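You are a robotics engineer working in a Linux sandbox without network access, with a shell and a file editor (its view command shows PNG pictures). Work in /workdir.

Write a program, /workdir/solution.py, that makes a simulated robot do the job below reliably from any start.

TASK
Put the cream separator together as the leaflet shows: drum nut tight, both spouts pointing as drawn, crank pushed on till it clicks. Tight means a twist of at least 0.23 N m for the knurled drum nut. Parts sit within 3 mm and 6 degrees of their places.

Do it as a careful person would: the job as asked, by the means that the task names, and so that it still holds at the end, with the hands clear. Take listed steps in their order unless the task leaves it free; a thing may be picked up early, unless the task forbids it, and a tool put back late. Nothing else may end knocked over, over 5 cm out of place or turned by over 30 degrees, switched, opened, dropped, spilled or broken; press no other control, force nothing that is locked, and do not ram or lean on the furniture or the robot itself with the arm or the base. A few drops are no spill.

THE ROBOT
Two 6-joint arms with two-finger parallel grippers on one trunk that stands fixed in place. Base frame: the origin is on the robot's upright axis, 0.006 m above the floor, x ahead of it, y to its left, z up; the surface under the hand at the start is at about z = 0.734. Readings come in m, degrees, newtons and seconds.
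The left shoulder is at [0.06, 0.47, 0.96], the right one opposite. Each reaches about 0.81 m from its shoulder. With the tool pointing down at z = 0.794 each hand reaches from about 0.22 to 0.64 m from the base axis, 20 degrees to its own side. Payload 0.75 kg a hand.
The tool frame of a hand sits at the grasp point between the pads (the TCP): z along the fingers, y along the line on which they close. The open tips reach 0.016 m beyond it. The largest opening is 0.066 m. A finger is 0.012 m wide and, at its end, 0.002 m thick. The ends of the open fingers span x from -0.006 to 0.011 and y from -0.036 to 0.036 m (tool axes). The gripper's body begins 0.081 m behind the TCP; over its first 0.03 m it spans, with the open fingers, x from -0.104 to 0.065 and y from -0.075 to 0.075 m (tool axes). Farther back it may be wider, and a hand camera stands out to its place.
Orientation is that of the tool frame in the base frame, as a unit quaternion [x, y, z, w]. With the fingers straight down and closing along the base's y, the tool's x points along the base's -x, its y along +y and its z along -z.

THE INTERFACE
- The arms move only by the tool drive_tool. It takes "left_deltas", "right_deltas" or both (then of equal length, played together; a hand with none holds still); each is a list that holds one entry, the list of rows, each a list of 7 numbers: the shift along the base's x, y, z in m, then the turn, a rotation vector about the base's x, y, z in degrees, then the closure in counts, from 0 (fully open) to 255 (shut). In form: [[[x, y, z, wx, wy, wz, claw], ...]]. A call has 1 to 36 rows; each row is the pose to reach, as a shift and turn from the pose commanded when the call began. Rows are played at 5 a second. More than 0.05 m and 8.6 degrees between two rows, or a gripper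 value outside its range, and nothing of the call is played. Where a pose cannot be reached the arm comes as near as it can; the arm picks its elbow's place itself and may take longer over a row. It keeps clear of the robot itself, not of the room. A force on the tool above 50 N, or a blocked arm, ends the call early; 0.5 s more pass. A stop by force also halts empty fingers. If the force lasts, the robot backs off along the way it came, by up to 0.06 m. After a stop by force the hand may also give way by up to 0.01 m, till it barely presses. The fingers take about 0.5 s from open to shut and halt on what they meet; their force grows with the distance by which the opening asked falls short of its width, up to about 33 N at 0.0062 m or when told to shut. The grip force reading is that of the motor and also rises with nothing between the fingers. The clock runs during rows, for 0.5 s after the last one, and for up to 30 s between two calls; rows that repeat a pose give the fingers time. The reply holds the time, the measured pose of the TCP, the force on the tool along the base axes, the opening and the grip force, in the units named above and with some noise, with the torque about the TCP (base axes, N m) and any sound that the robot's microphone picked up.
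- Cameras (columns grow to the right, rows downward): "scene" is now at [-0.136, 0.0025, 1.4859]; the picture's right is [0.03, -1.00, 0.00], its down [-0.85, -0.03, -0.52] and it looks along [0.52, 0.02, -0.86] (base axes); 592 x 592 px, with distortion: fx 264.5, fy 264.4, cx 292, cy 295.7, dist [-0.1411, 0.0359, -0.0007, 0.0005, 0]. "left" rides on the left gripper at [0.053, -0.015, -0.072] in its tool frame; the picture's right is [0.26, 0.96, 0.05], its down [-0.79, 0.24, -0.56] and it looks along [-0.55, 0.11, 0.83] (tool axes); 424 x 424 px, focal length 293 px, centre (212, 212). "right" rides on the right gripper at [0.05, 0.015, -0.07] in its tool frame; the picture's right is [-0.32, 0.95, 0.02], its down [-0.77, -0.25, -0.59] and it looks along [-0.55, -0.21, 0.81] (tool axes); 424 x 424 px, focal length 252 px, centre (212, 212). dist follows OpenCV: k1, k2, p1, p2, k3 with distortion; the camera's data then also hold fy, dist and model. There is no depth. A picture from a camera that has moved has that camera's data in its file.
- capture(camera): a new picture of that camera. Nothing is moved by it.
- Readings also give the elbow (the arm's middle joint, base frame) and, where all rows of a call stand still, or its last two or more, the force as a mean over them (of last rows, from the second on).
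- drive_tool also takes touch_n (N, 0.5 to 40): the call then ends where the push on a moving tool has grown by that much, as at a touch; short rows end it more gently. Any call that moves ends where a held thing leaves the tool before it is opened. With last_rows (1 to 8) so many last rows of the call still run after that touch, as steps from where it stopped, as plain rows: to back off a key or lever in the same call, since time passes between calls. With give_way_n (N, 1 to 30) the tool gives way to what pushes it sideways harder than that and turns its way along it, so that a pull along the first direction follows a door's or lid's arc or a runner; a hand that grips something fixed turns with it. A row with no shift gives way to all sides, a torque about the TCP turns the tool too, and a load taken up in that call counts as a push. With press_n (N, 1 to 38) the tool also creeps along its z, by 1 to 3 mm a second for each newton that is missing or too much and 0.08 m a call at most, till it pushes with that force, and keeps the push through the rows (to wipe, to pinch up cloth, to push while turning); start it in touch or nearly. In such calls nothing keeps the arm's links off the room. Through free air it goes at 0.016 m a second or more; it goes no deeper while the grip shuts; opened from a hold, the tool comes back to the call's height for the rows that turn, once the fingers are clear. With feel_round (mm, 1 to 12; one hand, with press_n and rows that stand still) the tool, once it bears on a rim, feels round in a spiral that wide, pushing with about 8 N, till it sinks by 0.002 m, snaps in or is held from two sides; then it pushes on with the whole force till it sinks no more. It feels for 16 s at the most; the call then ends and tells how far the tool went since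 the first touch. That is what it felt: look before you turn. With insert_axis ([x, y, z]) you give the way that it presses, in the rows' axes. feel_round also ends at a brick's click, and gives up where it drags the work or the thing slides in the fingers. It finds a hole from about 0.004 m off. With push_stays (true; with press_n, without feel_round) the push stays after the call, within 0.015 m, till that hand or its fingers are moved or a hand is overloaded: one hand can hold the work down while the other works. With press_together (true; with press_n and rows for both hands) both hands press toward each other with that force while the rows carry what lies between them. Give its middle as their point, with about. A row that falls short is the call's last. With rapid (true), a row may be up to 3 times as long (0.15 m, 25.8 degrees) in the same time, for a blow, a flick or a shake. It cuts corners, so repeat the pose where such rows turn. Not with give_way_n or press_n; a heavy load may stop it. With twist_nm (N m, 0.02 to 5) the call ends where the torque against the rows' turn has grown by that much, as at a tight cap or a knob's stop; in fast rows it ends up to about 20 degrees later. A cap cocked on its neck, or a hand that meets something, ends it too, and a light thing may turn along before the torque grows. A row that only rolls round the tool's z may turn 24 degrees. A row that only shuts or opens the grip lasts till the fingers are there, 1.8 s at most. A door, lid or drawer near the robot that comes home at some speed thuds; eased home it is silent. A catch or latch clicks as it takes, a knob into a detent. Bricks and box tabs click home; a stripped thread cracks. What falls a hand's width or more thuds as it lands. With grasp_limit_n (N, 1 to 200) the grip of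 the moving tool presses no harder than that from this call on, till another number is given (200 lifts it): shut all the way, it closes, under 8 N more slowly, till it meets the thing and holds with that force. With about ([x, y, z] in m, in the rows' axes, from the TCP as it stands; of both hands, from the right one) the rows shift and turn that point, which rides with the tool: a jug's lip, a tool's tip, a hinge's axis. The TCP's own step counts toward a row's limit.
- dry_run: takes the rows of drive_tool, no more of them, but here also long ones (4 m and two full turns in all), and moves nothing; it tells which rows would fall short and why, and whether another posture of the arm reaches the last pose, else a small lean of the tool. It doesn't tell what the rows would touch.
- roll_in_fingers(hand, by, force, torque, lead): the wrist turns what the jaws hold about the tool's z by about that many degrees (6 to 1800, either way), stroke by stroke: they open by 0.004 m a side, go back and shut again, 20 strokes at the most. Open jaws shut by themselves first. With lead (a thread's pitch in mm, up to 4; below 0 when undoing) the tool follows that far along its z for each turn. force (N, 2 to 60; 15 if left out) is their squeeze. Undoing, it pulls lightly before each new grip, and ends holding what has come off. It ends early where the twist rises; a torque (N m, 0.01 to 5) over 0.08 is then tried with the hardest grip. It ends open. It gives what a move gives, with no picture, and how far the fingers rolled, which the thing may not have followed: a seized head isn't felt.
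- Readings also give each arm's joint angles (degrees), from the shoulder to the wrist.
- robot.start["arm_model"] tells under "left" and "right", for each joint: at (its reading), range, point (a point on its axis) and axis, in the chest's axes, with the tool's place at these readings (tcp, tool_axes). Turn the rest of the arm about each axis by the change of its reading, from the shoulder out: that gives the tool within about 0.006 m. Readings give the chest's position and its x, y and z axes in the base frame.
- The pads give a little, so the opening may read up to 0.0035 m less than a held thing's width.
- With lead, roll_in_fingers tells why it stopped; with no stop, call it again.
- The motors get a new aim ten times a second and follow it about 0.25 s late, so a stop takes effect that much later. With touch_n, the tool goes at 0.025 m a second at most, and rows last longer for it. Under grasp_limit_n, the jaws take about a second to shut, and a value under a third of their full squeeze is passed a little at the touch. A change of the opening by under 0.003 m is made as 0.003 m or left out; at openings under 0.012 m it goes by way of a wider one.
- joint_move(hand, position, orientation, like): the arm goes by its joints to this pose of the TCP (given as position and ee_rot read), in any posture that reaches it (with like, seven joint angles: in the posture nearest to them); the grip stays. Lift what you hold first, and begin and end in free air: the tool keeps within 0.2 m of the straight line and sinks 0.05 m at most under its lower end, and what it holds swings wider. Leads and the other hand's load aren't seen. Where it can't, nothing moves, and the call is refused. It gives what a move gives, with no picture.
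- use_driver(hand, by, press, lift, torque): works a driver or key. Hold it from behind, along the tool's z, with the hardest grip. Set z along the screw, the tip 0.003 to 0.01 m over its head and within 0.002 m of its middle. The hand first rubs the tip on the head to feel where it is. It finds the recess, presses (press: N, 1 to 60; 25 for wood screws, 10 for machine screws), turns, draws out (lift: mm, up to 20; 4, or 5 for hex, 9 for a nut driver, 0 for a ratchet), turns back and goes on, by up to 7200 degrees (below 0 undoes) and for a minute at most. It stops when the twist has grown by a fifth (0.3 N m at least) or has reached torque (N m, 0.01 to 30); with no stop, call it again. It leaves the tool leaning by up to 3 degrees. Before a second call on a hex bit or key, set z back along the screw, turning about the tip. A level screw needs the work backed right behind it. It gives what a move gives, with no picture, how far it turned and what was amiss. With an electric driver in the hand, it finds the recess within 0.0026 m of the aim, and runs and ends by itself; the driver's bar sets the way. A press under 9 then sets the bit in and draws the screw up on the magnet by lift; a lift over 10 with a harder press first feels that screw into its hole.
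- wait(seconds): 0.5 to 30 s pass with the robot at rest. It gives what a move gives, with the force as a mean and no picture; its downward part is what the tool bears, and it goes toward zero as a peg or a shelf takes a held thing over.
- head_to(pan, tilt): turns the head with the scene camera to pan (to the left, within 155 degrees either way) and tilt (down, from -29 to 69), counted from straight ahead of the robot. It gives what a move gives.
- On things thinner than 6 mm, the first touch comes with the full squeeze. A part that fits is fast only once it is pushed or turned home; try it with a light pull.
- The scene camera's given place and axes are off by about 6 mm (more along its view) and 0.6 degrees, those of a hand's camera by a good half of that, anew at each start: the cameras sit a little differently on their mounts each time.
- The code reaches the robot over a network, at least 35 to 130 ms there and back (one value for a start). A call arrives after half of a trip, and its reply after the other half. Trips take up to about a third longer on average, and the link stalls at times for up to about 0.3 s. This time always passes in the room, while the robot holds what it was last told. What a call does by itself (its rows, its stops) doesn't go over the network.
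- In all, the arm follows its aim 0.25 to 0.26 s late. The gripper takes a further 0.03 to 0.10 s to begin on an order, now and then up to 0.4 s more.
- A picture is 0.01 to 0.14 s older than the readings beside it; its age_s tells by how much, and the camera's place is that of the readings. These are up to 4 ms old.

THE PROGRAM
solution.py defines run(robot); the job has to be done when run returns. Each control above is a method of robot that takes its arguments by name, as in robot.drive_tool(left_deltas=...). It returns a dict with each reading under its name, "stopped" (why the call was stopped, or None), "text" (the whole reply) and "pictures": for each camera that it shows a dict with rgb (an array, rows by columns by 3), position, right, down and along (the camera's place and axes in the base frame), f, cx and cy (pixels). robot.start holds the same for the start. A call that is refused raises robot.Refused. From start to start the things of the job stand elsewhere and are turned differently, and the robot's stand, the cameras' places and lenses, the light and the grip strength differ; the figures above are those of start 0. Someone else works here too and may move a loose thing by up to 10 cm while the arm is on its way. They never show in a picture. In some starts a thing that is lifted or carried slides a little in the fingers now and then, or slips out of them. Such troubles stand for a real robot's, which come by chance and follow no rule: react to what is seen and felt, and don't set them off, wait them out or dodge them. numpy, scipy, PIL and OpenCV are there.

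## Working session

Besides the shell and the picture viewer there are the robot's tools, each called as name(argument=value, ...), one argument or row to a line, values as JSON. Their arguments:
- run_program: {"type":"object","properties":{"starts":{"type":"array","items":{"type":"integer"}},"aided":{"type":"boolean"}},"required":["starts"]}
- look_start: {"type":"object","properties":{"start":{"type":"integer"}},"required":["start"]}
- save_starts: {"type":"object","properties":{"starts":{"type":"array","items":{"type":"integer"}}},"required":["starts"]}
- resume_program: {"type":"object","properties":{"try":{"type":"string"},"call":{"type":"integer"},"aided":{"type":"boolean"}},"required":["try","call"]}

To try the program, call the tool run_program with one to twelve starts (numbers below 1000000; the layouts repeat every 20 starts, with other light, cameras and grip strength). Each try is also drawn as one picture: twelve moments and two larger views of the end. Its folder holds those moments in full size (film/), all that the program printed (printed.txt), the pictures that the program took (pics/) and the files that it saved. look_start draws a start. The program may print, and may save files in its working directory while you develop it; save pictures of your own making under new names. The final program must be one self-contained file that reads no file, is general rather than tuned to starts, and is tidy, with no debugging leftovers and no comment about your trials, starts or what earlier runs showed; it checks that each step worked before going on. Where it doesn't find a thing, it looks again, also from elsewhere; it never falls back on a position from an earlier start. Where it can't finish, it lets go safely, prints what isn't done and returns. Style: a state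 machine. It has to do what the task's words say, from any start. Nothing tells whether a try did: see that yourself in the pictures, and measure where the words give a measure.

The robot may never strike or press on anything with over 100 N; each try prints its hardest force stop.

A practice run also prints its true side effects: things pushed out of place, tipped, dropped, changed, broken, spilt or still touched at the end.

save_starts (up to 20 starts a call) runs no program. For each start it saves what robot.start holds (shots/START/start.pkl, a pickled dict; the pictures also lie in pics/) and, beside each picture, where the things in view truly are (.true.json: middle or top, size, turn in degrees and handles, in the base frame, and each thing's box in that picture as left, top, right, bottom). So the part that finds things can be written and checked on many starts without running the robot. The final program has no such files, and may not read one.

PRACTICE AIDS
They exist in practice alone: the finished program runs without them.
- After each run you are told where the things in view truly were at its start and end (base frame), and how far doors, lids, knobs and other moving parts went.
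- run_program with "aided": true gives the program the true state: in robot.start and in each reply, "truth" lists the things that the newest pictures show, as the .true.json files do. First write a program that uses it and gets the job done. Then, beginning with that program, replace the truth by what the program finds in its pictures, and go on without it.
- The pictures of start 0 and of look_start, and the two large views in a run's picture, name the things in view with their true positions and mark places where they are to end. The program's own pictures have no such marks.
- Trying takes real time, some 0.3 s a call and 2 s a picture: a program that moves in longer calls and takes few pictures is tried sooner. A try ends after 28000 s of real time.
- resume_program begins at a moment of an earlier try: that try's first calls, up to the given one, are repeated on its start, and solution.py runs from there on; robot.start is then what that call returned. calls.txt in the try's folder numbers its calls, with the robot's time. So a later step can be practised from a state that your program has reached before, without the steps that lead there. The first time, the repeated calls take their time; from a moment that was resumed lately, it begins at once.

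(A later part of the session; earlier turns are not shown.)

```bash
cd /workdir; cat src/a_head.py src/b_arm.py
```

```text
"""Puts a cream separator together with two arms, guided by the hand cameras."""
from collections import Counter, namedtuple
from contextlib import suppress
from copy import copy
from functools import cached_property, lru_cache
from heapq import merge
from itertools import compress, product

import cv2
import numpy as np
from scipy.sparse.csgraph import dijkstra
from scipy.spatial.distance import cdist
from scipy.spatial.transform import Rotation

MM = 0.001
X, Y, Z = np.eye(3)


# ---------------------------------------------------------------- geometry

def unit(v):
    v = np.asarray(v, float)
    return v / (np.linalg.norm(v, axis=-1, keepdims=True) + 1e-12)


def spin(vector):
    """Rotation matrix of a rotation vector in radians."""
    return cv2.Rodrigues(np.asarray(vector, float))[0]


def turn(axis, degrees):
    return spin(unit(axis) * np.radians(degrees))


def rotvec(matrix):
    return Rotation.from_matrix(matrix).as_rotvec()


def between(a, b):
    """The smallest rotation that takes direction a to direction b."""
    a, b = unit(a), unit(b)
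    axis = np.cross(a, b)
    return spin(unit(axis) * np.arctan2(np.linalg.norm(axis), a @ b))


def angle(a, b):
    return float(np.degrees(np.arccos(np.clip(unit(a) @ unit(b), -1, 1))))


def heading(v):
    return float(np.degrees(np.arctan2(v[1], v[0])))


def wrap(degrees):
    return (degrees + 180.0) % 360.0 - 180.0


class Pose:
    """A rigid transform; products and shifts also work on arrays of them."""

    def __init__(self, p=(0, 0, 0), R=None):
        self.p = np.array(p, float)
        self.R = np.eye(3) if R is None else np.array(R, float)

    def __matmul__(self, other):
        return Pose(self.p + (self.R @ other.p[..., None])[..., 0], self.R @ other.R)

    def __getitem__(self, k):
        return Pose(self.p[k], self.R[k])

    def __call__(self, points):
        return np.asarray(points, float) @ self.R.T + self.p

    def local(self, points):
        return (np.asarray(points, float) - self.p) @ self.R

    def inv(self):
        return Pose(-self.R.T @ self.p, self.R.T)

    def shifted(self, by):
        return Pose(self.p + by, self.R)

    def turned(self, R, about=None):
        about = self.p if about is None else about
        return Pose(about + R @ (self.p - about), R @ self.R)

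    def towards(self, other, share):
        return Pose(self.p + share * (other.p - self.p), spin(share * rotvec(other.R @ self.R.T)) @ self.R)

    def angle(self, other):
        return float(np.degrees(np.arccos(np.clip((np.trace(self.R.T @ other.R) - 1) / 2, -1, 1))))

    @property
    def axis(self):
        return self.R[..., 2]


# ---------------------------------------------------------------- arms

class Stopped(Exception):
    """A move ended early, or a step did not work."""


WIDEST = 0.066
SIGHT = np.array([0, -0.1, 1])  # in a hand camera's frame: the middle of what the open fingers leave free
# Cross-sections of a finger in mm: along the tool's z, from and to along x, from and to outward of the pad.
FINGER = np.array([(-81, -21, 21, 4, 26), (-60, -29, 29, 5, 26), (-47, -24, 30, 4, 25), (-35, -19, 21, 3, 22),
                   (0, -7, 14, 0, 7), (16, -6, 11.5, 0, 2)])


def finger_spheres():
    spheres = []
    for z in (15, 12.5, 9.5, 6, 2, -3, -9, -17, -27, -39, -53, -69):
        x0, x1, y0, y1 = (np.interp(z, FINGER[:, 0], column) for column in FINGER.T[1:])
        r = (y1 - y0) / 2
        spheres += [(x, y0 + r, z, r) for x in np.linspace(x0 + r, x1 - r, int((x1 - x0) / (r + 2)) + 1)]
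    return np.array(spheres) * MM


FINGER_SPHERES = finger_spheres()
# The rail and its edges, the camera, the housing and the wrist.
GRIPPER_SPHERES = np.array([*product((-6.5, 6.5), range(-60, 61, 20), [-95.5], [15.5]),
                            *product((-16.5, 16.5), range(-70, 71, 20), (-86, -105), [6]),
                            (54, 17, -82, 15.5), (34, 8, -87, 9), (-80, 0, -116, 31), (-48, 0, -116, 25),
                            (0, 0, -125, 36), (0, 0, -150, 40), (0, 0, -175, 36)]) * MM


class Arm:
    """One arm: kinematics, its calibration, and moves that allow for sag and joint friction."""

    AXES = (Z, Y, Y, X, Y, X)
    # Likely size of the errors: shift and tilt of the base, joint offsets, shift and turn of the camera.
    DOUBT = np.r_[[3 * MM] * 3, np.radians([0.2, 0.2, 0.9, 0.5, 0.5, 2, 2, 2]),
                  2.5 * MM, 2.5 * MM, 4 * MM, np.radians([0.3] * 3)]
    LIMITS = np.radians([(-168, -170, 16, -165, 14, -168), (168, -10, 160, 165, 122, 168)])
    SPARE = np.radians([5, 1.2, 9, 8, 3, 5])
    WEIGHTS = np.array([7.8, 7.8, 8.8])  # N: upper arm, forearm, hand
    GIVE = np.radians([0.27, 0.13, 0.17, 1.0, 0.45, 1.5])  # of each joint, per N m

    def __init__(self, robot, side):
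        self.robot, self.side = robot, side
        self.sign = 1 if side == "left" else -1
        model = robot.start["arm_model"][side]
        chest = np.array(robot.start["chest position"])
        points = np.array([model["point"][1], model["point"][3], model["point"][5], model["tcp"]]) + chest
        self.shoulder = points[0]
        self.links = np.linalg.norm(np.diff(points, axis=0), axis=1)
        tool = Pose(points[3], Rotation.from_matrix(np.transpose(model["tool_axes"])).as_matrix())
        self.mount = tool.inv() @ camera_pose(robot.start["pictures"][side])
        self.errors = np.zeros(17)
        self.lag, self.lag_doubt = np.zeros((6, 2)), np.tile(np.diag(np.radians([0.3, 0.08]) ** 2), (6, 1, 1))
        self.claw, self.load, self.hold = 0, None, Pose()
        self.read(robot.start)
        self.aim, self.adrift, self.sliding = self.q, True, np.zeros(6)

    def imagined(self, opening, load=None, hold=None):
        """A copy to plan with."""
        arm = copy(self)
        arm.opening, arm.load, arm.hold = opening, load, hold
        return arm

    def frames(self, q):
        """The frame after each joint, and last the tool's."""
        frame, out = Pose(self.shoulder), []
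        for axis, value, length in zip(self.AXES, q, (0, 0, self.links[0], self.links[1], 0, 0)):
            frame = frame @ Pose(X * length, spin(axis * value))
            out.append(frame)
        return out + [frame @ Pose(X * self.links[2], turn(Y, 90))]

    def forward(self, q):
        return self.frames(q)[-1]

    def inverse(self, pose):
        """The posture with the elbow up and the wrist bent forward."""
        upper, fore, hand = self.links
        x, y, z = np.moveaxis(pose.p - hand * pose.axis - self.shoulder, -1, 0)
        bend = np.arccos(np.clip((x * x + y * y + z * z - upper ** 2 - fore ** 2) / (2 * upper * fore), -1, 1))
        lift = np.arctan2(z, np.hypot(x, y)) + np.arctan2(fore * np.sin(bend), upper + fore * np.cos(bend))
        waist, slope = np.arctan2(y, x), (bend - lift)[..., None]
        out = np.stack([np.cos(waist), np.sin(waist), 0 * waist], axis=-1)
        along, aside, under = ((axis[..., None] * pose.R).sum(-2) for axis in (
            out * np.cos(slope) - Z * np.sin(slope), out[..., [1, 0, 2]] * [-1, 1, 1], -out * np.sin(slope) - Z * np.cos(slope)))
        return np.stack([waist, -lift, bend, np.arctan2(aside[..., 2], under[..., 2]),
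                         np.arccos(np.clip(along[..., 2], -1, 1)), np.arctan2(along[..., 1], -along[..., 0])], axis=-1)

    def base(self):
        return Pose().turned(spin([*self.errors[3:5], 0]), self.shoulder).shifted(self.errors[:3])

    def tool(self, q=None):
        """Where the tool truly is at these joint readings."""
        return self.base() @ self.forward((self.q if q is None else q) + self.errors[5:11])

    def joints(self, pose):
        """The joint readings at which the tool truly has this pose."""
        return self.inverse(self.base().inv() @ pose) - self.errors[5:11]

    def eye(self):
        return self.mount @ Pose(self.errors[11:14], spin(self.errors[14:]))

    def jacobian(self, q, point):
        """How a point that rides on the tool shifts and turns with each joint."""
        frames = self.frames(q + self.errors[5:11])[:6]
        axes = np.array([frame.R @ axis for frame, axis in zip(frames, self.AXES)])
        return np.hstack([np.cross(axes, point - np.array([frame.p for frame in frames])), axes]).T

    def eye_jacobian(self, q):
        """How the camera shifts and turns with each of the errors."""
        lens = self.forward(q + self.errors[5:11]) @ self.eye()
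        jacobian = np.zeros((6, 17))
        jacobian[:3, :3], jacobian[:3, 11:14], jacobian[3:, 14:] = np.eye(3), lens.R, lens.R
        jacobian[:, 3:5] = np.hstack([np.cross([X, Y], lens.p - self.shoulder), [X, Y]]).T
        jacobian[:, 5:11] = self.jacobian(q, lens.p)
        return jacobian

    def gaze(self, target, bearing, dip, distance, cant=0.0):
        """The tool's pose in which its camera has the target between the open fingers."""
        sight = turn(Z, bearing) @ turn(Y, dip) @ X
        R = turn(Z, bearing) @ turn(Y, dip + 123)
        R = turn(sight, cant) @ between(R @ self.mount.R @ SIGHT, sight) @ R
        return Pose(target - sight * distance - R @ self.mount.p, R)

    def rest(self):
        return self.inverse(Pose(self.shoulder + [0.2, 0, 0.19], turn(Y, 180)))

    def reaches(self, path):
        return ((path > self.LIMITS[0] - self.SPARE) & (path < self.LIMITS[1] + self.SPARE)).all()

    def strain(self, q):
        """How awkward a posture is: 0 well inside the joints' ranges, infinite outside them."""
        room = np.degrees(np.minimum(q - self.LIMITS[0], self.LIMITS[1] - q))
        cost = np.maximum(0, 1 - room / [10, 5, 30, 60, 15, 20]) ** 2 @ [1, 1, 3, 1, 1, 1]
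        return cost + np.where(room.min(-1) < 0, np.inf, 0)

    def spheres(self, q, opening):
        """Spheres that cover the fingers, the gripper and the arm's links."""
        frames = self.frames(q + self.errors[5:11])
        fingers = FINGER_SPHERES + [0, opening / 2, 0, 0]
        hand = np.vstack([fingers, fingers * [1, -1, 1, 1], GRIPPER_SPHERES * [1, -self.sign, 1, 1]])
        links = np.vstack([np.linspace(frames[4].p, frames[2].p, 10), np.linspace(frames[2].p, frames[1].p, 6)[1:3]])
        return self.base()(np.vstack([frames[6](hand[:, :3]), links])), np.r_[hand[:, 3], np.full(len(links), 0.042)]

    def band(self, q):
        """Sag and friction: the middle and the half width of the range in which each joint rests beside its aim."""
        frames = self.frames(q)
        centres = np.array([(frames[1].p + frames[2].p) / 2, (frames[2].p + frames[4].p) / 2, frames[6]([-0.02, 0, -0.1])])
        shoulder, elbow, roll = (self.WEIGHTS[j - 1:] @ np.cross(Z, centres[j - 1:] - frames[j].p) @ frames[j].R @ axis
                                 for j, axis in ((1, Y), (2, Y), (3, X)))
        return self.lag + np.radians([[0, 0.5 + 0.115 * shoulder, 0.1 * elbow, 0.6 * roll, 0, 0],
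                                      [0.16, 0.55 + 0.075 * shoulder, 0.4, 0.2, 0.2, 0.2]]).T

    def learn(self, travel):
        """Kalman update of each joint's band from where it has come to rest."""
        self.lag_doubt += np.radians([0.06, 0.005]) ** 2 * np.eye(2) + (travel * np.array([0.012, 0.002])) ** 2 * np.eye(2)
        for j, (middle, half) in enumerate(self.band(self.q)):
            lag = self.q[j] - self.aim[j] - middle
            if abs(self.sliding[j]) < 1 and abs(lag) > half:
                self.sliding[j] = -np.sign(lag)
            if abs(self.sliding[j]) == 1:
                row = np.array([1, -self.sliding[j]])
                gain = self.lag_doubt[j] @ row / (row @ self.lag_doubt[j] @ row + np.radians(0.03) ** 2)
                self.lag[j] += gain * (lag + self.sliding[j] * half)
                self.lag_doubt[j] -= np.outer(gain, row @ self.lag_doubt[j])

    def read(self, reply):
        self.reply = reply
        self.q = self.inverse(Pose(reply[self.side + "_position"], Rotation.from_quat(reply[self.side + "_ee_rot"]).as_matrix()))
        self.opening = reply[self.side + "_opening"]
        if self.load:
            self.load.pose = self.tool() @ self.hold

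    def reset(self, q):
        """Goes to q by an absolute command, after which the motors' aim is known."""
        pose = self.forward(q)
        self.read(self.robot.joint_move(hand=self.side, position=pose.p.tolist(),
                                        orientation=Rotation.from_matrix(pose.R).as_quat().tolist()))
        self.aim, self.adrift = q, False
        self.lag[:, 0] = 0
        self.feel_friction()

    def feel_friction(self):
        middle, half = self.band(self.q).T
        self.sliding = np.clip((self.aim + middle - self.q) / half, -1, 1)

    def send(self, aims, **options):
        """Plays these aims of the motors; returns False if the robot ended the move early."""
        poses = [self.forward(self.aim)]
        for aim in map(self.forward, aims):
            last = poses[-1]
            count = int(max(np.linalg.norm(aim.p - last.p) / 0.048, aim.angle(last) / 8.3)) + 1
            poses += [last.towards(aim, (k + 1) / count) for k in range(count)]
        for k in range(0, len(poses) - 1, 36):
            rows = [[*(pose.p - poses[k].p).tolist(), *np.degrees(rotvec(pose.R @ poses[k].R.T)).tolist(), self.claw]
                    for pose in poses[k + 1:k + 37]]
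            self.read(self.robot.drive_tool(**{self.side + "_deltas": [rows]}, **options))
            if self.reply["stopped"] or "out of reach" in self.reply["text"]:
                note(kind="stop", text=self.reply["text"].split("time_s")[0], stopped=self.reply["stopped"])
                self.aim, self.adrift, self.sliding = self.q - self.band(self.q)[:, 0], True, np.zeros(6)
                self.lag_doubt[:, 0, 0] += np.radians(1) ** 2
                return False
        self.aim = aims[-1]
        return True

    def follow(self, path, free=True, beyond=0.0, **options):
        """Moves through these postures. In free air, the lag at the end is learnt from."""
        aims, first, last = [], self.q, self.q
        for q in path:
            self.sliding = np.clip(self.sliding + (q - last) / np.radians(0.04), -1, 1)
            middle, half = self.band(q).T
            aims.append(q - middle + self.sliding * half + beyond)
            last = q
        if not self.send(aims + aims[-1:], **options):
            raise Stopped(self.reply["stopped"] or "out of reach")
        if free:
            self.learn(abs(self.q - first).max())

    def sweep(self, postures, pace=0.03):
        """Moves by the joints through a few postures, starting and ending gently."""
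        path = []
        for a, b in zip([self.q, *postures], postures):
            share = np.linspace(0, 1, int(1.5 * self.way(a, b) / pace) + 2)[1:]
            path += [a + (b - a) * s * s * (3 - 2 * s) for s in share]
        self.follow(path)

    def way(self, a, b):
        return float(np.linalg.norm((a - b) * [0.55, 0.5, 0.35, 0.2, 0.22, 0.2]))

    def easiest(self, goal, onward):
        """The goal, or a pose that leans slightly from it and so spares the big joints a needless reversal."""
        q = self.joints(goal)
        needless = (self.joints(goal.shifted(onward * MM)) - q) * self.sliding > np.radians(-0.02)
        jacobian = self.jacobian(q, goal(self.hold.p) if self.load else goal.p) * np.repeat([1, 0.04], 3)[:, None]
        options = []
        for still in ([], [1], [2], [1, 2]):
            change, moving = np.zeros(6), np.setdiff1d(range(6), still)
            change[still] = (self.q - q)[still]
            change[moving] = np.linalg.lstsq(jacobian[:, moving], -jacobian @ change, rcond=None)[0]
            reverses = needless & ((q + change - self.q) * self.sliding < -1e-6)
            options.append((np.linalg.norm(jacobian @ change) + reverses @ [0, 0.8, 0.4, 0, 0, 0] * MM, q + change))
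        return self.tool(min(options, key=lambda option: option[0])[1])

    def line(self, goal, pace=0.012, free=True, **options):
        """Moves the tool straight to a pose."""
        tool = self.tool()
        count = int(max(np.linalg.norm(goal.p - tool.p) / pace, goal.angle(tool) / 5)) + 1
        path = np.array([self.joints(tool.towards(goal, (k + 1) / count)) for k in range(count)])
        if not self.reaches(path):
            raise Stopped("out of reach")
        self.follow(path, free, **options)

    def settle(self, goal, onward, within, pace=0.012):
        """One step of a straight approach, with corrections. Returns False if something holds the tool back."""
        point, misses, lag = self.hold.p if self.load else np.zeros(3), [], self.lag.copy()
        for slack in (1, 1.2, 1.5, 2, 2):
            self.line(self.easiest(goal, onward), pace)
            note(kind="miss", arm=self, goal=goal)
            miss = self.tool()(point) - goal(point)
            ahead = miss @ onward
            if np.linalg.norm(miss - onward * max(ahead, 0.35 * ahead)) < within * slack:
                break
            goal = goal.shifted(onward * max(ahead, 0))
            misses.append(miss - onward * max(ahead, 0))
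            if len(misses) > 1 and np.linalg.norm(sum(misses)) > 9 * MM and misses[-1] @ misses[-2] > 0.7 * misses[-2] @ misses[-2]:
                self.lag = lag
                return False
        return True

    def twist(self, tool, centre, degrees, pace, torque):
        """Turns the tool clockwise about an upright axis. Returns False if the torque stopped it."""
        turns = np.linspace(0, degrees, int(degrees / pace) + 2)[1:]
        try:
            self.follow([self.joints(tool.turned(turn(Z, -by), centre)) for by in turns], False, twist_nm=torque)
        except Stopped as reason:
            if "torque" not in str(reason):
                raise
            return False
        return True

    def push(self, tool, force):
        """Aims so far beyond this pose that the soft joints press the load on with this force."""
        q = self.joints(tool)
        self.follow([q] * 2, False, self.GIVE * (force @ self.jacobian(q, self.load.pose.p)[:3]))

    def fingers(self, opening, force=200):
        self.claw = int(np.clip(round(255 * (1 - opening / WIDEST)), 0, 255))
        self.send([self.aim] * 3, grasp_limit_n=force)


def camera_pose(picture):
    axes = np.transpose([picture["right"], picture["down"], picture["along"]])
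    return Pose(picture["position"], Rotation.from_matrix(axes).as_matrix())
```

```bash
cd /workdir; cat src/f_plan.py
```

```text
# ---------------------------------------------------------------- planning

# How a part is held, in mm of its own frame: the radius of the wall that is pinched (0: held across), the width
# between the pads, the heights between which they bear, the height of the lowest fingertip, the wall's flare,
# and how far the tips may reach beyond the part's axis.
Grip = namedtuple("Grip", "wall width band tips flare beyond", defaults=(0, 99))
GRIPS = {
    "ring": Grip(35.3, 7.3, (0, 4), -2.5),
    "carrier": Grip(0, 21.2, (19, 63), 40),
    "disc": Grip(0, 58, (0, 3), -8.5),
    "top disc": Grip(0, 29.6, (19, 30), 19.3),
    "cover": Grip(0, 41, (68, 78), 68.8),
    "nut": Grip(0, 30.6, (0, 13), 2.5),
    "milk spout": Grip(59.6, 4.7, (50, 70), 57.5),
    "cream spout": Grip(59.6, 4.7, (26, 56), 39),
    "chamber": Grip(60.1, 3.8, (10, 42), 25),
    "float": Grip(0, 48, (0, 20.5), 10.5),
    "tank": Grip(97.6, 2.4, (46, 93), 70, 8),
    "plug": Grip(0, 24.2, (88, 105), 86, beyond=9.5),
    "crank": Grip(0, 7, (-6.3, 6.3), -7),
}
LEANS = (0, 15, 25, 35, 42, 49, 55, 61, 68, -30, -45, -60)
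# Lean, roll and sideways shift in mm: holds for a part that cannot be got at squarely.
MAKESHIFTS = [(lean, -11 * side, 3 * side) for lean in range(33, 62, 3) for side in (1, -1)]
MAKESHIFT = 4  # what such a hold costs; it is not steady enough for a close fit
PAD = np.array(list(product(np.linspace(-6, 11.5, 15), [0], np.arange(-14, 16.1, 0.5)))) * MM
PADS = np.array([3, 0, 7]) * MM  # where the pads bear, in the tool's frame
NOTCH = 5  # degrees between neighbouring holds
APPROACH, LIFT, MARGIN = 0.055, 0.045, 0.02
STRIDES = Pose(*zip(*product(unit(list(product((0, -1, 1), (0, -1, 1), (1, 0.1)))) * 0.015, [turn(Z, yaw) for yaw in (0, -6, 6)])))
# hold: the tool in the part's frame; side: the direction from which the hand comes to the part.
Plan = namedtuple("Plan", "cost arm hold goal side", defaults=(None,) * 4)
# A place for a part, the way out of it, how far out the part hovers and its close fit begins, and the height below
# which the fingertips must not go.
Goal = namedtuple("Goal", "pose out rise entry floor")


@lru_cache(None)
def holds(kind, scale):
    """The ways to hold a part: for each its cost, the tool's poses all round it in its frame, and whether they are alike."""
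    grip, size, ways = GRIPS[kind], MM * scale, []
    stances = [(lean, 0, 0) for lean in LEANS] + MAKESHIFTS * (not grip.wall and kind not in ("disc", "crank"))
    for (lean, roll, aside), side, tips in product(stances, (1, -1) if grip.wall else (1,), {grip.tips, max(grip.tips, 0.1)}):
        tool = Pose(R=turn(Y, 180 - lean))
        tool = tool.shifted(Z * (tips * size - tool(PAD)[:, 2].min()))
        points = tool(PAD)
        bearing = points[(points[:, 2] > grip.band[0] * size) & (points[:, 2] < grip.band[1] * size)].mean(0)
        bearing[0] += np.sign(lean) * max(0, (np.sign(lean) * (points - bearing)[:, 0]).max() - grip.beyond * size)
        tool = tool.turned(turn(X, -side * grip.flare) @ turn(tool.axis, roll), bearing)
        tool = tool.shifted([-bearing[0], side * grip.wall * size + aside * MM, 0])
        cost = 0.15 * ((lean - 10) / 35) ** 2 + 0.3 * (tips - grip.tips) + MAKESHIFT * bool(roll)
        if kind == "crank":
            ways.append((cost, beside_hub(tool, size), False))
        else:
            ways.append((cost, all_round(Z) @ tool, kind not in SPOUTS))
    if kind in SPOUTS:
        pipe = SHAPES[kind][1].frame
        place = Pose(pipe(Z * 26 * MM) * scale, between(X, pipe.axis))
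        for lean, flip in product((-20, 0, 20, 35, 50), (0, 180)):
            ways.append((3.0, place @ all_round(X) @ Pose(R=turn(Y, 180 + lean) @ turn(Z, flip)) @ Pose(-PADS), False))
    return ways


def all_round(axis):
    return Pose(R=[turn(axis, degrees) for degrees in range(0, 360, NOTCH)])


def beside_hub(tool, size):
    """The tool on the crank's arm, from either face and either way round, as near the hub as the fingers allow."""
    tools = Pose(R=[turn(X, face) @ turn(Z, way) for face, way in product((0, 180), repeat=2)]) @ tool
    for k in range(4):
        x, _, z = tools[k](PAD * [1.15, 1, 1]).T
        tools.p[k] += [(np.sqrt(np.maximum((16 * size) ** 2 - z * z, 0)) - x).max(), -18.1 * size, 0]
    return tools


def girth(part, hold):
    """The part's width between the pads."""
    by_pipe = part.kind in SPOUTS and hold(PADS)[0] > 0.075 * part.scale
    return (17 if by_pipe else GRIPS[part.kind].width) * MM * part.scale


def gape(part, hold):
    """The opening with which the fingers come to a part and leave it."""
    return min(WIDEST, girth(part, hold) + (0.009 if part.kind == "ring" else 0.014))


def backed(tool, distance=APPROACH):
    return tool.shifted(-tool.axis * distance)


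def resting(pose, floor=-np.inf):
    return Goal(pose, Z, LIFT, 0, floor)


class Berth:
    """What it costs one arm to hold a part in one way at some places: a row for each place, a column for each hold.
    An entry begins as a lower bound and is refined when it matters."""

    def __init__(self, planner, part, ends, arm, way):
        self.planner, self.part, self.ends, self.arm = planner, part, ends, arm
        self.base_cost, self.hold, self.alike = way
        self.checks, self.choice = Counter(), {}

    @cached_property
    def tools(self):
        """For each place: the tool at the part, with the part drawn out, and backed off the part in three directions."""
        stations = []
        for pose, out, rise, _, floor in self.ends:
            tool = pose @ self.hold
            tips = tool.p[:, 2] + (tool.R[:, 2] @ PAD.T).min(1)
            low = tool.shifted(np.maximum(0, floor - tips)[:, None] * Z)
            up = Z - tool.R[..., 1] * tool.R[:, 2:, 1]
            stations.append([low, tool.shifted(out * rise)] + [low.shifted(unit(k * up - tool.axis) * APPROACH) for k in (0, 1, 20)])
        return stations

    @cached_property
    def postures(self):
        return np.array([[self.arm.joints(tool) for tool in tools] for tools in self.tools])

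    @cached_property
    def costs(self):
        strains = self.arm.strain(self.postures)
        drops = np.array([tools[0].p[:, 2] - (end.pose @ self.hold).p[:, 2] for tools, end in zip(self.tools, self.ends)])
        return np.maximum(strains[:, :2].max(1), strains[:, 2:].min(1)) + 0.05 * self.postures[:, 0, :, 5] ** 2 + 100 * drops + self.base_cost

    def side(self, end, k):
        return unit(self.tools[end][self.choice[end, k]].p[k] - self.tools[end][0].p[k])

    def refine(self, end, k):
        """Adds, at the first call, the cost of coming near things and, at the second, that of being shut in."""
        planner, arm, part, hold, q = self.planner, self.arm, self.part, self.hold[k], self.postures[end, :, k]
        things = planner.standing(part) + [part.at(self.ends[end].pose)]

        def crowding(postures):
            return planner.crowding(arm, postures, gape(part, hold), things)

        self.checks[end, k] += 1
        if self.checks[end, k] == 1:
            near, best = crowding(q[:2]), (np.inf, 2)
            for station, penalty in ((2, 0), (3, 0.3), (4, 0.7)):
                if penalty < best[0] and near + arm.strain(q[station]) < np.inf:
                    best = min(best, (penalty + crowding([q[station]]) + crowding([0.6 * q[0] + 0.4 * q[station]]) / 2, station))
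            self.costs[end, k] += near + best[0]
            self.choice[end, k] = best[1]
        elif not (planner.climb(arm.imagined(WIDEST), q[self.choice[end, k]])
                  and planner.climb(arm.imagined(girth(part, hold), part, hold.inv()), q[1])):
            self.costs[end, k] = np.inf

    def plans(self, goal):
        """Yields ever closer lower bounds of the cost of bringing the part from here to there, and at last the plan."""
        yield Plan(2 * self.base_cost)
        yield Plan(goal.costs.min() + self.base_cost)
        while True:
            total = goal.costs + (self.costs.min() if self.alike else self.costs.min(0))
            end, k = np.unravel_index(total.argmin(), total.shape)
            start, j = np.unravel_index(self.costs.argmin(), self.costs.shape) if self.alike else (self.costs[:, k].argmin(), k)
            yield Plan(total.min())
            berth, entry = min((goal, (end, k)), (self, (start, j)), key=lambda option: option[0].checks[option[1]])
            if berth.checks[entry] == 2:
                break
            berth.refine(*entry)
        place = goal.ends[end]._replace(pose=goal.ends[end].pose @ self.hold[k] @ self.hold[j].inv())
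        yield Plan(total.min(), self.arm, self.hold[j], place, self.side(start, j))


def transfer(sources, goals, limit=np.inf):
    """The cheapest way for one hand to bring a part from its berths here to its berths there."""
    for plan in merge(*(sources[way].plans(goals[way]) for way in goals), key=lambda plan: plan.cost):
        if plan.cost >= limit:
            return Plan(limit)
        if plan.arm:
            return plan


def effort(berths):
    """The cost of the best hold at these berths."""
    return transfer(berths, berths).cost / 2


class Planner:
    """Chooses hands, grips, viewpoints and ways that keep clear of everything."""

    def __init__(self, world):
        self.world = world

    def other(self, arm):
        return self.world.arms[arm is self.world.arms[0]]

    def gaps(self, centres, radii, parts):
        gap = centres[:, 2] - self.world.table
        beyond = radii + 3.2 * MARGIN
        near = (cdist([part.pose.p for part in parts], centres) - beyond).min(1) < [REACH[part.kind] for part in parts]
        for part in (*self.world.room, *compress(parts, near)):
            gap = np.minimum(gap, part.distance(centres, beyond))
        return gap - radii

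    def standing(self, but=None):
        return [part for part in self.world.parts if part.place not in ("hand", "lost") and part is not but]

    def crowding(self, arm, postures, opening, parts):
        """What it costs to come near things in these postures; infinite where something would be touched."""
        cost = 0.0
        for q in postures:
            centres, radii = arm.spheres(q, opening)
            gap = self.gaps(centres, radii, parts)
            if gap.min() < 0:
                return np.inf
            finger = np.arange(len(radii)) < 2 * len(FINGER_SPHERES)
            near = np.maximum(0, 1 - gap / np.where(finger, 0.006 + radii / 2, 0.024)) ** 2
            cost += near[finger].max() + 4 * near[~finger].max()
        return cost

    def berths(self, part, ends):
        return {(k, arm): Berth(self, part, ends, arm, way) for k, way in enumerate(holds(part.kind, part.scale))
                for arm in self.world.arms if way[0] < MAKESHIFT or not ends[0].entry}

    def stroke(self, nut):
        """The hand that can turn the nut farthest at one go, and its holds from the first to the last, clockwise."""
        best = (0, None, [])
        for arm, (cost, hold, _) in product(self.world.arms, holds(nut.kind, nut.scale)):
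            hold = hold[::10 // NOTCH]
            q, back = arm.joints(nut.pose @ hold), arm.joints(backed(nut.pose @ hold))
            strains = np.maximum(arm.strain(q), arm.strain(back))
            easy = strains < min(strains.min() + 1, 2.5)
            easy[easy] = [self.crowding(arm, [posture], gape(nut, hold[0]), self.standing(nut)) < 2 for posture in q[easy]]
            for first in np.flatnonzero(easy):
                run = [first]
                while len(run) < 19 and easy[run[-1] - 1] and abs(q[run[-1] - 1] - q[run[-1]]).max() < 0.5:
                    run.append(run[-1] - 1)
                merit = (len(run) - 1) / (1 + 3 * cost) - arm.strain(q[run]).mean()
                best = max(best, (merit, arm, [hold[k] for k in run]), key=lambda option: option[0])
        return best[1:]

    def spots(self, part):
        """Poses in which the part would stand free on the table, the handiest first."""
        world, shape = self.world, part.at(Pose()).surface(0.02)
        others, (low, high) = self.standing(part) + world.room, world.bench.solids[0].ends[:, :2]
        places = [world.bench.pose([*xy, 0])[:2] for xy in product(*(np.arange(a + 0.08, b - 0.08, 0.035) for a, b in zip(low, high)))]
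        places.sort(key=lambda xy: np.linalg.norm((xy - world.one("body").pose.p[:2] * [0.6, 0.5]) * [0.7, 1]))
        model = part if part.kind == "crank" and part.place == "table" else world.models(part.kind, True)[-1]
        for xy, yaw in product(places, range(0, 360, 30) if part.kind in (*UNROUND, "plug") else [0]):
            pose = Pose([*xy, model.pose.p[2]], turn(Z, yaw) @ model.pose.R)
            points = pose(shape)
            if all(other.distance(points + Z * up, 0.03).min() > 0.018 for up in (0, 0.06, 0.12, 0.2) for other in others):
                yield pose

    def relay(self, part, sources, later, goals, limit=np.inf):
        """The cheapest transfer to a spot on the table from which the later planner can take the part to a goal."""
        best, tried = Plan(limit), 0
        here, there = effort(sources), effort(goals)
        for spot in self.spots(part) if here + there < limit else ():
            second = transfer(later.berths(part, [resting(spot)]), goals, best.cost - here)
            if second.arm:
                first = transfer(sources, self.berths(part, [resting(spot, self.world.table + 0.2 * MM)]), best.cost - second.cost)
                best = first._replace(cost=first.cost + second.cost) if first.arm else best
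            tried += best.cost < np.inf
            if tried > 20 * (best.cost - here - there):
                break
        return best

    def clearance(self, arm, q):
        centres, radii = arm.spheres(q, arm.opening)
        if arm.load:
            points = arm.load.at(arm.tool(q) @ arm.hold).surface(0.02)
            centres, radii = np.vstack([centres, points]), np.r_[radii, np.full(len(points), 0.002)]
        gap = self.gaps(centres, radii, self.standing(arm.load)).min()
        return min(gap, self.apart(arm, centres, radii) - 0.02) if arm in self.world.arms else gap

    def apart(self, arm, centres, radii):
        """The distance of these spheres from the other arm and its load."""
        other = self.other(arm)
        theirs, sizes = other.spheres(other.q, other.opening)
        gap = (cdist(centres, theirs) - sizes).min(1)
        return ((np.minimum(gap, other.load.distance(centres, 0.2)) if other.load else gap) - radii).min()

    def escape(self, arm):
        """Where the hand goes to get clear of the work: straight back, or another way if that is barred."""
        tool = arm.tool()
        inward = unit((arm.shoulder - tool.p) * [1, 1, 0])
        options = []
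        for rank, way in enumerate(unit([-tool.axis, Z - tool.axis, Z, 2 * Z + inward, inward - tool.axis, inward])):
            path = [arm.joints(tool.shifted(way * distance)) for distance in (0.006, 0.014, 0.028, APPROACH)]
            brushes = sum(max(0, -self.clearance(arm, q)) for q in path)
            options.append((brushes + rank * MM + (not arm.reaches(path)), tool.shifted(way * APPROACH)))
        return min(options, key=lambda option: option[0])[1]

    def climb(self, arm, q, wanted=2 * MARGIN):
        """Postures by which the hand gains room step by step, from q out into the open; None if it is shut in."""
        path, room = [q], self.clearance(arm, q)
        while room < wanted:
            tool = arm.tool(path[-1])
            steps = arm.joints(Pose(tool.p + STRIDES.p, STRIDES.R @ tool.R))
            liking = 0.2 * STRIDES.p[:, 2] - MM * arm.strain(steps)
            enough, merit, gained, step = MARGIN + 3 * MM * max(0, len(path) - 6), -1, -1, q
            for k in np.argsort(-liking):
                if enough + liking[k] <= merit:
                    break
                gap = self.clearance(arm, steps[k])
                if min(gap, enough) + liking[k] > merit:
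                    merit, gained, step = min(gap, enough) + liking[k], gap, steps[k]
            if gained < min(room - MM, 0.004) or len(path) > 24:
                return None
            path, room = path + [step], gained
        return path

    def route(self, arm, goal, wanted=MARGIN):
        """Postures through which the arm gets to the goal without touching anything, or None."""
        def exits(q):
            tool = arm.tool(q)
            inward = unit((arm.shoulder - tool.p) * [1, 1, 0])
            shifts = [Z * up + inward * back for up, back in product((0.04, 0.12, 0.22, 0.32, 0), (0, 0.05, 0.2)) if up or back]
            shifts += [Z * up + np.cross(Z, inward) * aside for up, aside in product((0.02, 0.25), (-0.1, 0.1))] + [-0.1 * tool.axis]
            moved = [arm.joints(tool.shifted(shift)) for shift in shifts]
            return [p for p in moved if arm.strain(p) < np.inf and self.clearance(arm, p) > MARGIN]

        @lru_cache(None)
        def clear(i, j):
            steps = np.linspace(nodes[i], nodes[j], int(arm.way(nodes[i], nodes[j]) / 0.015) + 2)[1:-1]
            return all(self.clearance(arm, q) > MARGIN - 0.003 for q in [*steps[2::5], *steps])

        out, home = (self.climb(arm, q, wanted) or self.climb(arm, q, MARGIN) for q in (arm.q, goal))
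        if not out or not home:
            return None
        nodes = [out[-1], home[-1], *exits(out[-1]), *exits(home[-1])]
        lengths = np.array([[arm.way(a, b) + 0.03 for a in nodes] for b in nodes])
        while True:
            before, chain = dijkstra(lengths, indices=1, return_predecessors=True)[1], [0]
            while chain[-1] > 1 or len(chain) == 1:
                chain.append(before[chain[-1]])
            if chain[-1] < 0:
                return self.route(arm, goal, wanted + MARGIN) if wanted < 3 * MARGIN else None
            barred = next((leg for leg in zip(chain, chain[1:]) if not clear(*sorted(leg))), None)
            if not barred:
                return out[1:] + [nodes[k] for k in chain[1:-1]] + home[::-1]
            lengths[barred] = lengths[barred[::-1]] = 0

    def viewpoint(self, arm, points, distance, dip, avoid=()):
        """A posture from which the arm's camera sees most of the points, from elsewhere than the eyes to avoid."""
        target, other = points.mean(0), self.other(arm)
        theirs, sizes = other.spheres(other.q, other.opening)
        options = []
        for swing, steeper, farther in product(range(-60, 61, 20), (-12, 0, 12, 25), (1, 1.25, 1.6, 2.1)):
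            tool = arm.gaze(target, heading(target - arm.shoulder) + swing, min(dip + steeper, 85), distance * farther)
            eye, q = tool(arm.mount.p), arm.joints(tool)
            stale = sum(max(0, 1 - angle(eye - target, old - target) / 35) for old in avoid)
            options.append((arm.strain(q) + (swing / 120) ** 2 + (steeper / 40) ** 2 + 2 * (farther - 1) + 2 * stale, q, eye))
        best = (np.inf, None)
        for cost, q, eye in sorted(options, key=lambda option: option[0]):
            if cost >= best[0]:
                break
            centres, radii = arm.spheres(q, WIDEST)
            if self.clearance(arm, q) > 0.025 and self.apart(arm, centres, radii) > 0.08:
                rays, to = unit(points - eye), theirs - eye
                hidden = ((to ** 2).sum(1) - (rays @ to.T) ** 2 < sizes ** 2).any(1)
                for part in self.standing():
                    hidden |= part.hides(points, eye)
                best = min(best, (cost + 4 * hidden.mean(), q), key=lambda option: option[0])
        return best[1]
```

```bash
cd /workdir; sed -n 1,290p src/h_job.py
```

```text
# ---------------------------------------------------------------- the job

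STEPS = ["ring", "carrier", *["disc"] * 8, "top disc", "cover", "nut", *SPOUTS, "chamber", "float", "tank", "plug", "crank"]
# The parts that are easy to see are looked for first, and clear matches go before faint ones.
ROUNDS = (["tank", *SPOUTS, "chamber", "ring", "float"], 0.5), *(([*STEPS, "stand"], least) for least in (0.55, 0.4, SURE))
# Heights over the table in mm: where a part's underside ends up, and where its close fit begins.
SEATS = {"ring": (133.4, 138.4), "carrier": (138.4, 226.3), "disc": (142.8, 189.4), "top disc": (142.8, 189.4),
         "cover": (137.6, 156), "nut": (215.7, 226.3), "milk spout": (119.9, 126), "cream spout": (184.3, 190),
         "chamber": (234.4, 240.5), "float": (238.7, 245), "tank": (270.3, 276.5), "plug": (279.5, 305)}
SHAFT = (0, -74.4, 94.3), 13.6  # where the crank's hub ends up, and the shaft's length
PUSH_FITS = {"plug": 14, "crank": 11}  # over so many mm
DISC_PITCH = 4.45
BOSS = 138.4
THREAD_PITCH = 1.5
TWIST = 0.3  # N m: with a margin over what counts as tight


class Unfinished(Exception):
    """The job cannot be finished."""


class Job:
    """The state machine. Each state is a method that returns the next one."""

    def __init__(self, robot):
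        self.robot = robot
        self.arms = [Arm(robot, side) for side in ("left", "right")]
        self.world = World(self.arms)
        self.planner = Planner(self.world)
        self.done, self.tries = 0, Counter()
        self.stalls = 0  # how often the nut has withstood the full twist
        self.part = self.plan = None
        self.parking = self.quitting = False
        self.source = None  # where the part in the hand came from
        self.retreat = None  # where the loaded hand goes first if a move is stopped in a close fit
        self.leaflet, self.bearings, self.dues = None, {}, {}

    def run(self, state):
        while state:
            note(kind="state", job=self, state=state.__name__)
            try:
                state = state()
            except (Stopped, self.robot.Refused) as reason:
                print(f"{state.__name__}: {reason}")
                state = self.recover
            except Unfinished as reason:
                print(f"Giving up: {reason}.")
                state = self.give_up

    # ---- means

    @property
    def arm(self):
        return self.plan.arm

    @property
    def goal(self):
        return self.plan.goal

    @property
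    def height(self):
        """How far the part still is from its goal, along the way in."""
        return (self.part.pose.p - self.goal.pose.p) @ self.goal.out

    def count(self, what, limit):
        """Counts one more try of something in this step."""
        self.tries[what] += 1
        if self.tries[what] > limit:
            raise Unfinished(f"too many tries to {what}")
        return self.tries[what]

    def picture(self, arm):
        view = View(arm, self.robot.capture(camera=arm.side)["pictures"][arm.side])
        other = self.planner.other(arm)
        view.blank(*other.spheres(other.q, other.opening))
        return view

    def travel(self, arm, goal):
        other = self.planner.other(arm)
        in_the_way = self.planner.apart(arm, *arm.spheres(goal, WIDEST)) < 0.07
        route = None if in_the_way and not other.load else self.planner.route(arm, goal)
        if route is None and not other.load:
            away = self.planner.route(other, other.rest())
            if away and other.way(other.q, other.rest()) > 0.05:
                other.sweep(away, 0.04)
            route = self.planner.route(arm, goal)
        if route is None:
            raise Stopped("no free way")
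        arm.sweep(route, 0.025 if arm.load else 0.04)
        if arm.adrift and self.planner.clearance(arm, goal) > 0.025:
            arm.reset(goal)

    def look(self, arm, part, distance, dip, avoid=()):
        """A list with a picture of the part by this hand's camera, empty if it cannot get one."""
        q = self.planner.viewpoint(arm, part.surface(part.solids[0].radius / 2), distance, dip, [view.pose.p for view in avoid])
        if q is None:
            return []
        if arm.way(arm.q, q) > 0.03:
            self.travel(arm, q)
        if arm.claw:
            arm.fingers(WIDEST)
        return [self.picture(arm)]

    def nearest(self, point):
        return sorted(self.arms, key=lambda arm: np.linalg.norm(arm.shoulder - point))

    def seats(self, step, planner):
        """The goals for this step's part: the crank fits its round shaft at any turn, the float may be let go a bit early."""
        world, kind = planner.world, STEPS[step]
        body, size = world.one("body"), MM * world.scale
        if kind == "crank":
            cranks = [Part(kind, Pose(body.point(SHAFT[0]), body.pose.R @ turn(Y, by)), world.scale) for by in range(0, 360, 6)]
            others = [part for part in world.parts if part.kind not in ("body", "crank")]
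            return [Goal(crank.pose, -body.pose.R[:, 1], SHAFT[1] * size + 0.024, SHAFT[1] * size, -np.inf)
                    for crank in cranks if planner.gaps(crank.surface(), 0.012, others).min() > 0]
        height, entry = SEATS[kind]
        height += DISC_PITCH * STEPS[:step].count("disc") if "disc" in kind else 0
        pose = body.pose @ Pose(Z * height * size, turn(Z, self.bearings.get(kind, 0)))
        top = world.table + entry * size if kind == "plug" else max(part.surface()[:, 2].max() for part in world.machine())
        floors = height + np.arange(9, 30, 4) if kind == "float" else [BOSS + 1.5]
        return [Goal(pose, Z, top + 0.024 - pose.p[2], (entry - height) * size, world.table + floor * size) for floor in floors]

    def foresee(self, step):
        """A planner for the room as it will be at this step."""
        planner = Planner(copy(self.world))
        parts = planner.world.parts = list(self.world.parts)
        for earlier in range(self.done, step):
            loose = [part for part in parts if part.kind == STEPS[earlier] and part.place != "machine"]
            parts.append(Part(STEPS[earlier], self.seats(earlier, planner)[0].pose, self.world.scale))
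            parts[-1].place = "machine"
            if loose:
                parts.remove(loose[0])
        return planner

    def due(self, part):
        """The step at which a part is best picked up: its own, unless the growing machine would hem it in."""
        def cost(step):
            return effort(self.foresee(step).berths(part, [resting(part.pose)]))

        own = STEPS.index(part.kind)
        if part not in self.dues:
            late = cost(own)
            early = [(cost(step) + 2.5, step) for step in range(self.done, own) if late > 4 and (STEPS[step] != "disc" or step == self.done)]
            self.dues[part] = min([(late, own), *early], key=lambda option: option[0])[1]
        return self.dues[part]

    def inspect(self, views):
        """Measures how the part lies in the hand, against the machine."""
        arm, part, world = self.arm, self.part, self.world
        machine = [] if self.parking else world.machine()
        if machine:
            world.fit(views, {}, (6, 4, 3), machine)
        tool = views[0].pose @ arm.eye().inv()
        part.pose = tool @ arm.hold
        guesses = world.scatter(part, views, tool @ Pose(PADS), doubt((4, 1.5, 4), (6, 10, 6)))
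        merit = world.track(part, views, doubt(5, 8), guesses, machine)
        arm.hold = arm.tool().inv() @ part.pose
        return merit

    def upright(self, height):
        """The tool's pose that holds the part square to its goal, at this height over it."""
        R = self.goal.pose.R if self.part.kind in UNROUND else between(self.part.pose.axis, self.goal.pose.axis) @ self.part.pose.R
        return Pose(self.goal.pose.p + self.goal.out * height, R) @ self.arm.hold.inv()

    def advance(self, tool):
        """Brings the open fingers round the part."""
        if gape(self.part, self.plan.hold) < WIDEST:
            self.arm.fingers(gape(self.part, self.plan.hold))
        for distance, within in ((30, 4), (18, 1.5), (8, 2), (0, 1)):
            if not self.arm.settle(tool.shifted(self.plan.side * distance * MM), -self.plan.side, within * MM):
                raise Stopped("the fingers are held back")

    def holding(self):
        return max(0.8 * MM, girth(self.part, self.plan.hold) - 4.5 * MM) < self.arm.opening < girth(self.part, self.plan.hold) + 3 * MM

    def pinch(self):
        self.arm.fingers(0)
        if not self.holding():
            raise Stopped(f"the fingers have missed the {self.part.kind}")

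    def let_go(self, place, pose):
        arm = self.arm
        arm.load, self.retreat, self.part.place, self.part.pose = None, None, place, pose
        self.dues.pop(self.part, None)
        if self.part.kind == "plug":  # the barely opened fingers keep it from rolling away
            arm.fingers(girth(self.part, self.plan.hold) + 3 * MM)
            self.robot.wait(seconds=2)
        arm.fingers(gape(self.part, self.plan.hold))
        arm.line(self.planner.escape(arm), 0.008)
        if arm.claw:
            arm.fingers(WIDEST)

    # ---- states

    def survey(self):
        world = self.world
        for arm in self.arms:
            arm.reset(arm.rest())
        self.robot.head_to(pan=0, tilt=48)
        overview = Overview(self.robot.capture(camera="scene")["pictures"]["scene"])
        centre = np.r_[overview.body(world.table), world.table + 0.1]
        views = []
        for arm in self.arms:
            for tool in survey_poses(arm, centre):
                arm.sweep([arm.inverse(tool)], 0.045)
                views.append(self.picture(arm))
            arm.sweep([arm.rest()], 0.045)
        world.find_body(views, centre)
        world.bench = Part("table", overview.table(world.one("body").pose), 1.0)
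        self.leaflet = overview.leaflet(world.bench.pose)
        world.room[1:] = [Part("walls", world.bench.pose, 1.0), self.leaflet]
        for view in views:
            view.locate()
        for kinds, least in ROUNDS:
            world.find(world.missing(kinds), views, *world.area(), least, least < 0.5)
            world.fit(views, {part: ON_TABLE for part in world.parts}, (6, 4, 3, 2), calibrate=True)
            for view in views:
                view.doubt = STEADY_CAMERA
        world.add_holders(views)
        return self.read_leaflet

    def read_leaflet(self):
        """Reads the spouts' bearings off the drawing, till two pictures agree."""
        self.count("read the leaflet", 3)
        leaflet, views, readings = self.leaflet, [], []
        arm = self.nearest(leaflet.point(DRAWING))[0]
        for distance, dip in ((0.3, 45), (0.22, 35), (0.25, 55), (0.2, 40), (0.35, 40)):
            mark = Part("float", Pose(leaflet.point(DRAWING - 30 * X)), 1.0)
            for view in self.look(arm, mark, distance, dip, views):
                views.append(view)
                reading = read_drawing(view, leaflet)
                if reading is None:
                    continue
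                for other in readings:
                    if abs(wrap(reading[1] - other[1])).max() < 4:
                        self.bearings = dict(zip(SPOUTS, other[1] + wrap(reading[1] - other[1]) / 2))
                        note(kind="bearings", a=reading[1], b=other[1])
                        return self.choose
                readings.append(reading)
        return self.read_leaflet

    def choose(self):
        """Picks the next part, the hand and the grip; where one grip won't do, by way of a spot on the table."""
        if self.done == len(STEPS) or self.quitting:
            return self.finish
        kind, planner = STEPS[self.done], self.planner
        attempt = self.count("place the " + kind, 12)
        parts = [part for part in self.world.parts if part.kind == kind and part.place != "machine"]
        parts = [part for part in parts if part.place == "askew"] or sorted(parts, key=lambda part: part.pose.p[0])
        if self.world.missing(STEPS)[kind] or self.world.missing(STEPS) and not self.done and attempt == 1:
            return self.search
        for part in self.world.parts:
            if part.place == "table" and part.kind != kind and part.kind in STEPS[self.done:] and self.due(part) <= self.done:
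                self.part = part
                return self.set_aside
        self.plan, self.part = Plan(np.inf), parts[0]
        seats = self.seats(self.done, planner)
        berths = {part: (planner.berths(part, [resting(part.pose)]), planner.berths(part, seats)) for part in parts}
        for part in parts:
            plan = transfer(*berths[part], self.plan.cost - 0.5)
            if plan.arm:
                self.plan, self.part = plan, part
        sources, goals = berths[self.part]
        detour = planner.relay(self.part, sources, planner, goals, self.plan.cost - 2) if self.plan.cost > 5 else Plan(np.inf)
        self.parking, self.plan = bool(detour.arm), detour if detour.arm else self.plan
        note(kind="plan", plan=self.plan)
        if not self.plan.arm:
            raise Unfinished(f"no hand can bring the {kind} to its place")
        return self.approach

    def set_aside(self):
        """Plans to bring a later step's part to a spot where it will still be within reach."""
        part, step = self.part, STEPS.index(self.part.kind)
        later = self.foresee(step)
        plan = self.planner.relay(part, self.planner.berths(part, [resting(part.pose)]), later, later.berths(part, self.seats(step, later)))
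        note(kind="plan", plan=plan)
        if not plan.arm:
            self.dues[part] = step
            return self.choose
        self.plan, self.parking = plan, True
        return self.approach

    def approach(self):
        """Brings the hand before the part and checks that it is still there."""
        arm, part, world = self.arm, self.part, self.world
        if arm.claw:
            arm.fingers(WIDEST)
        self.travel(arm, arm.joints((part.pose @ self.plan.hold).shifted(self.plan.side * APPROACH)))
```

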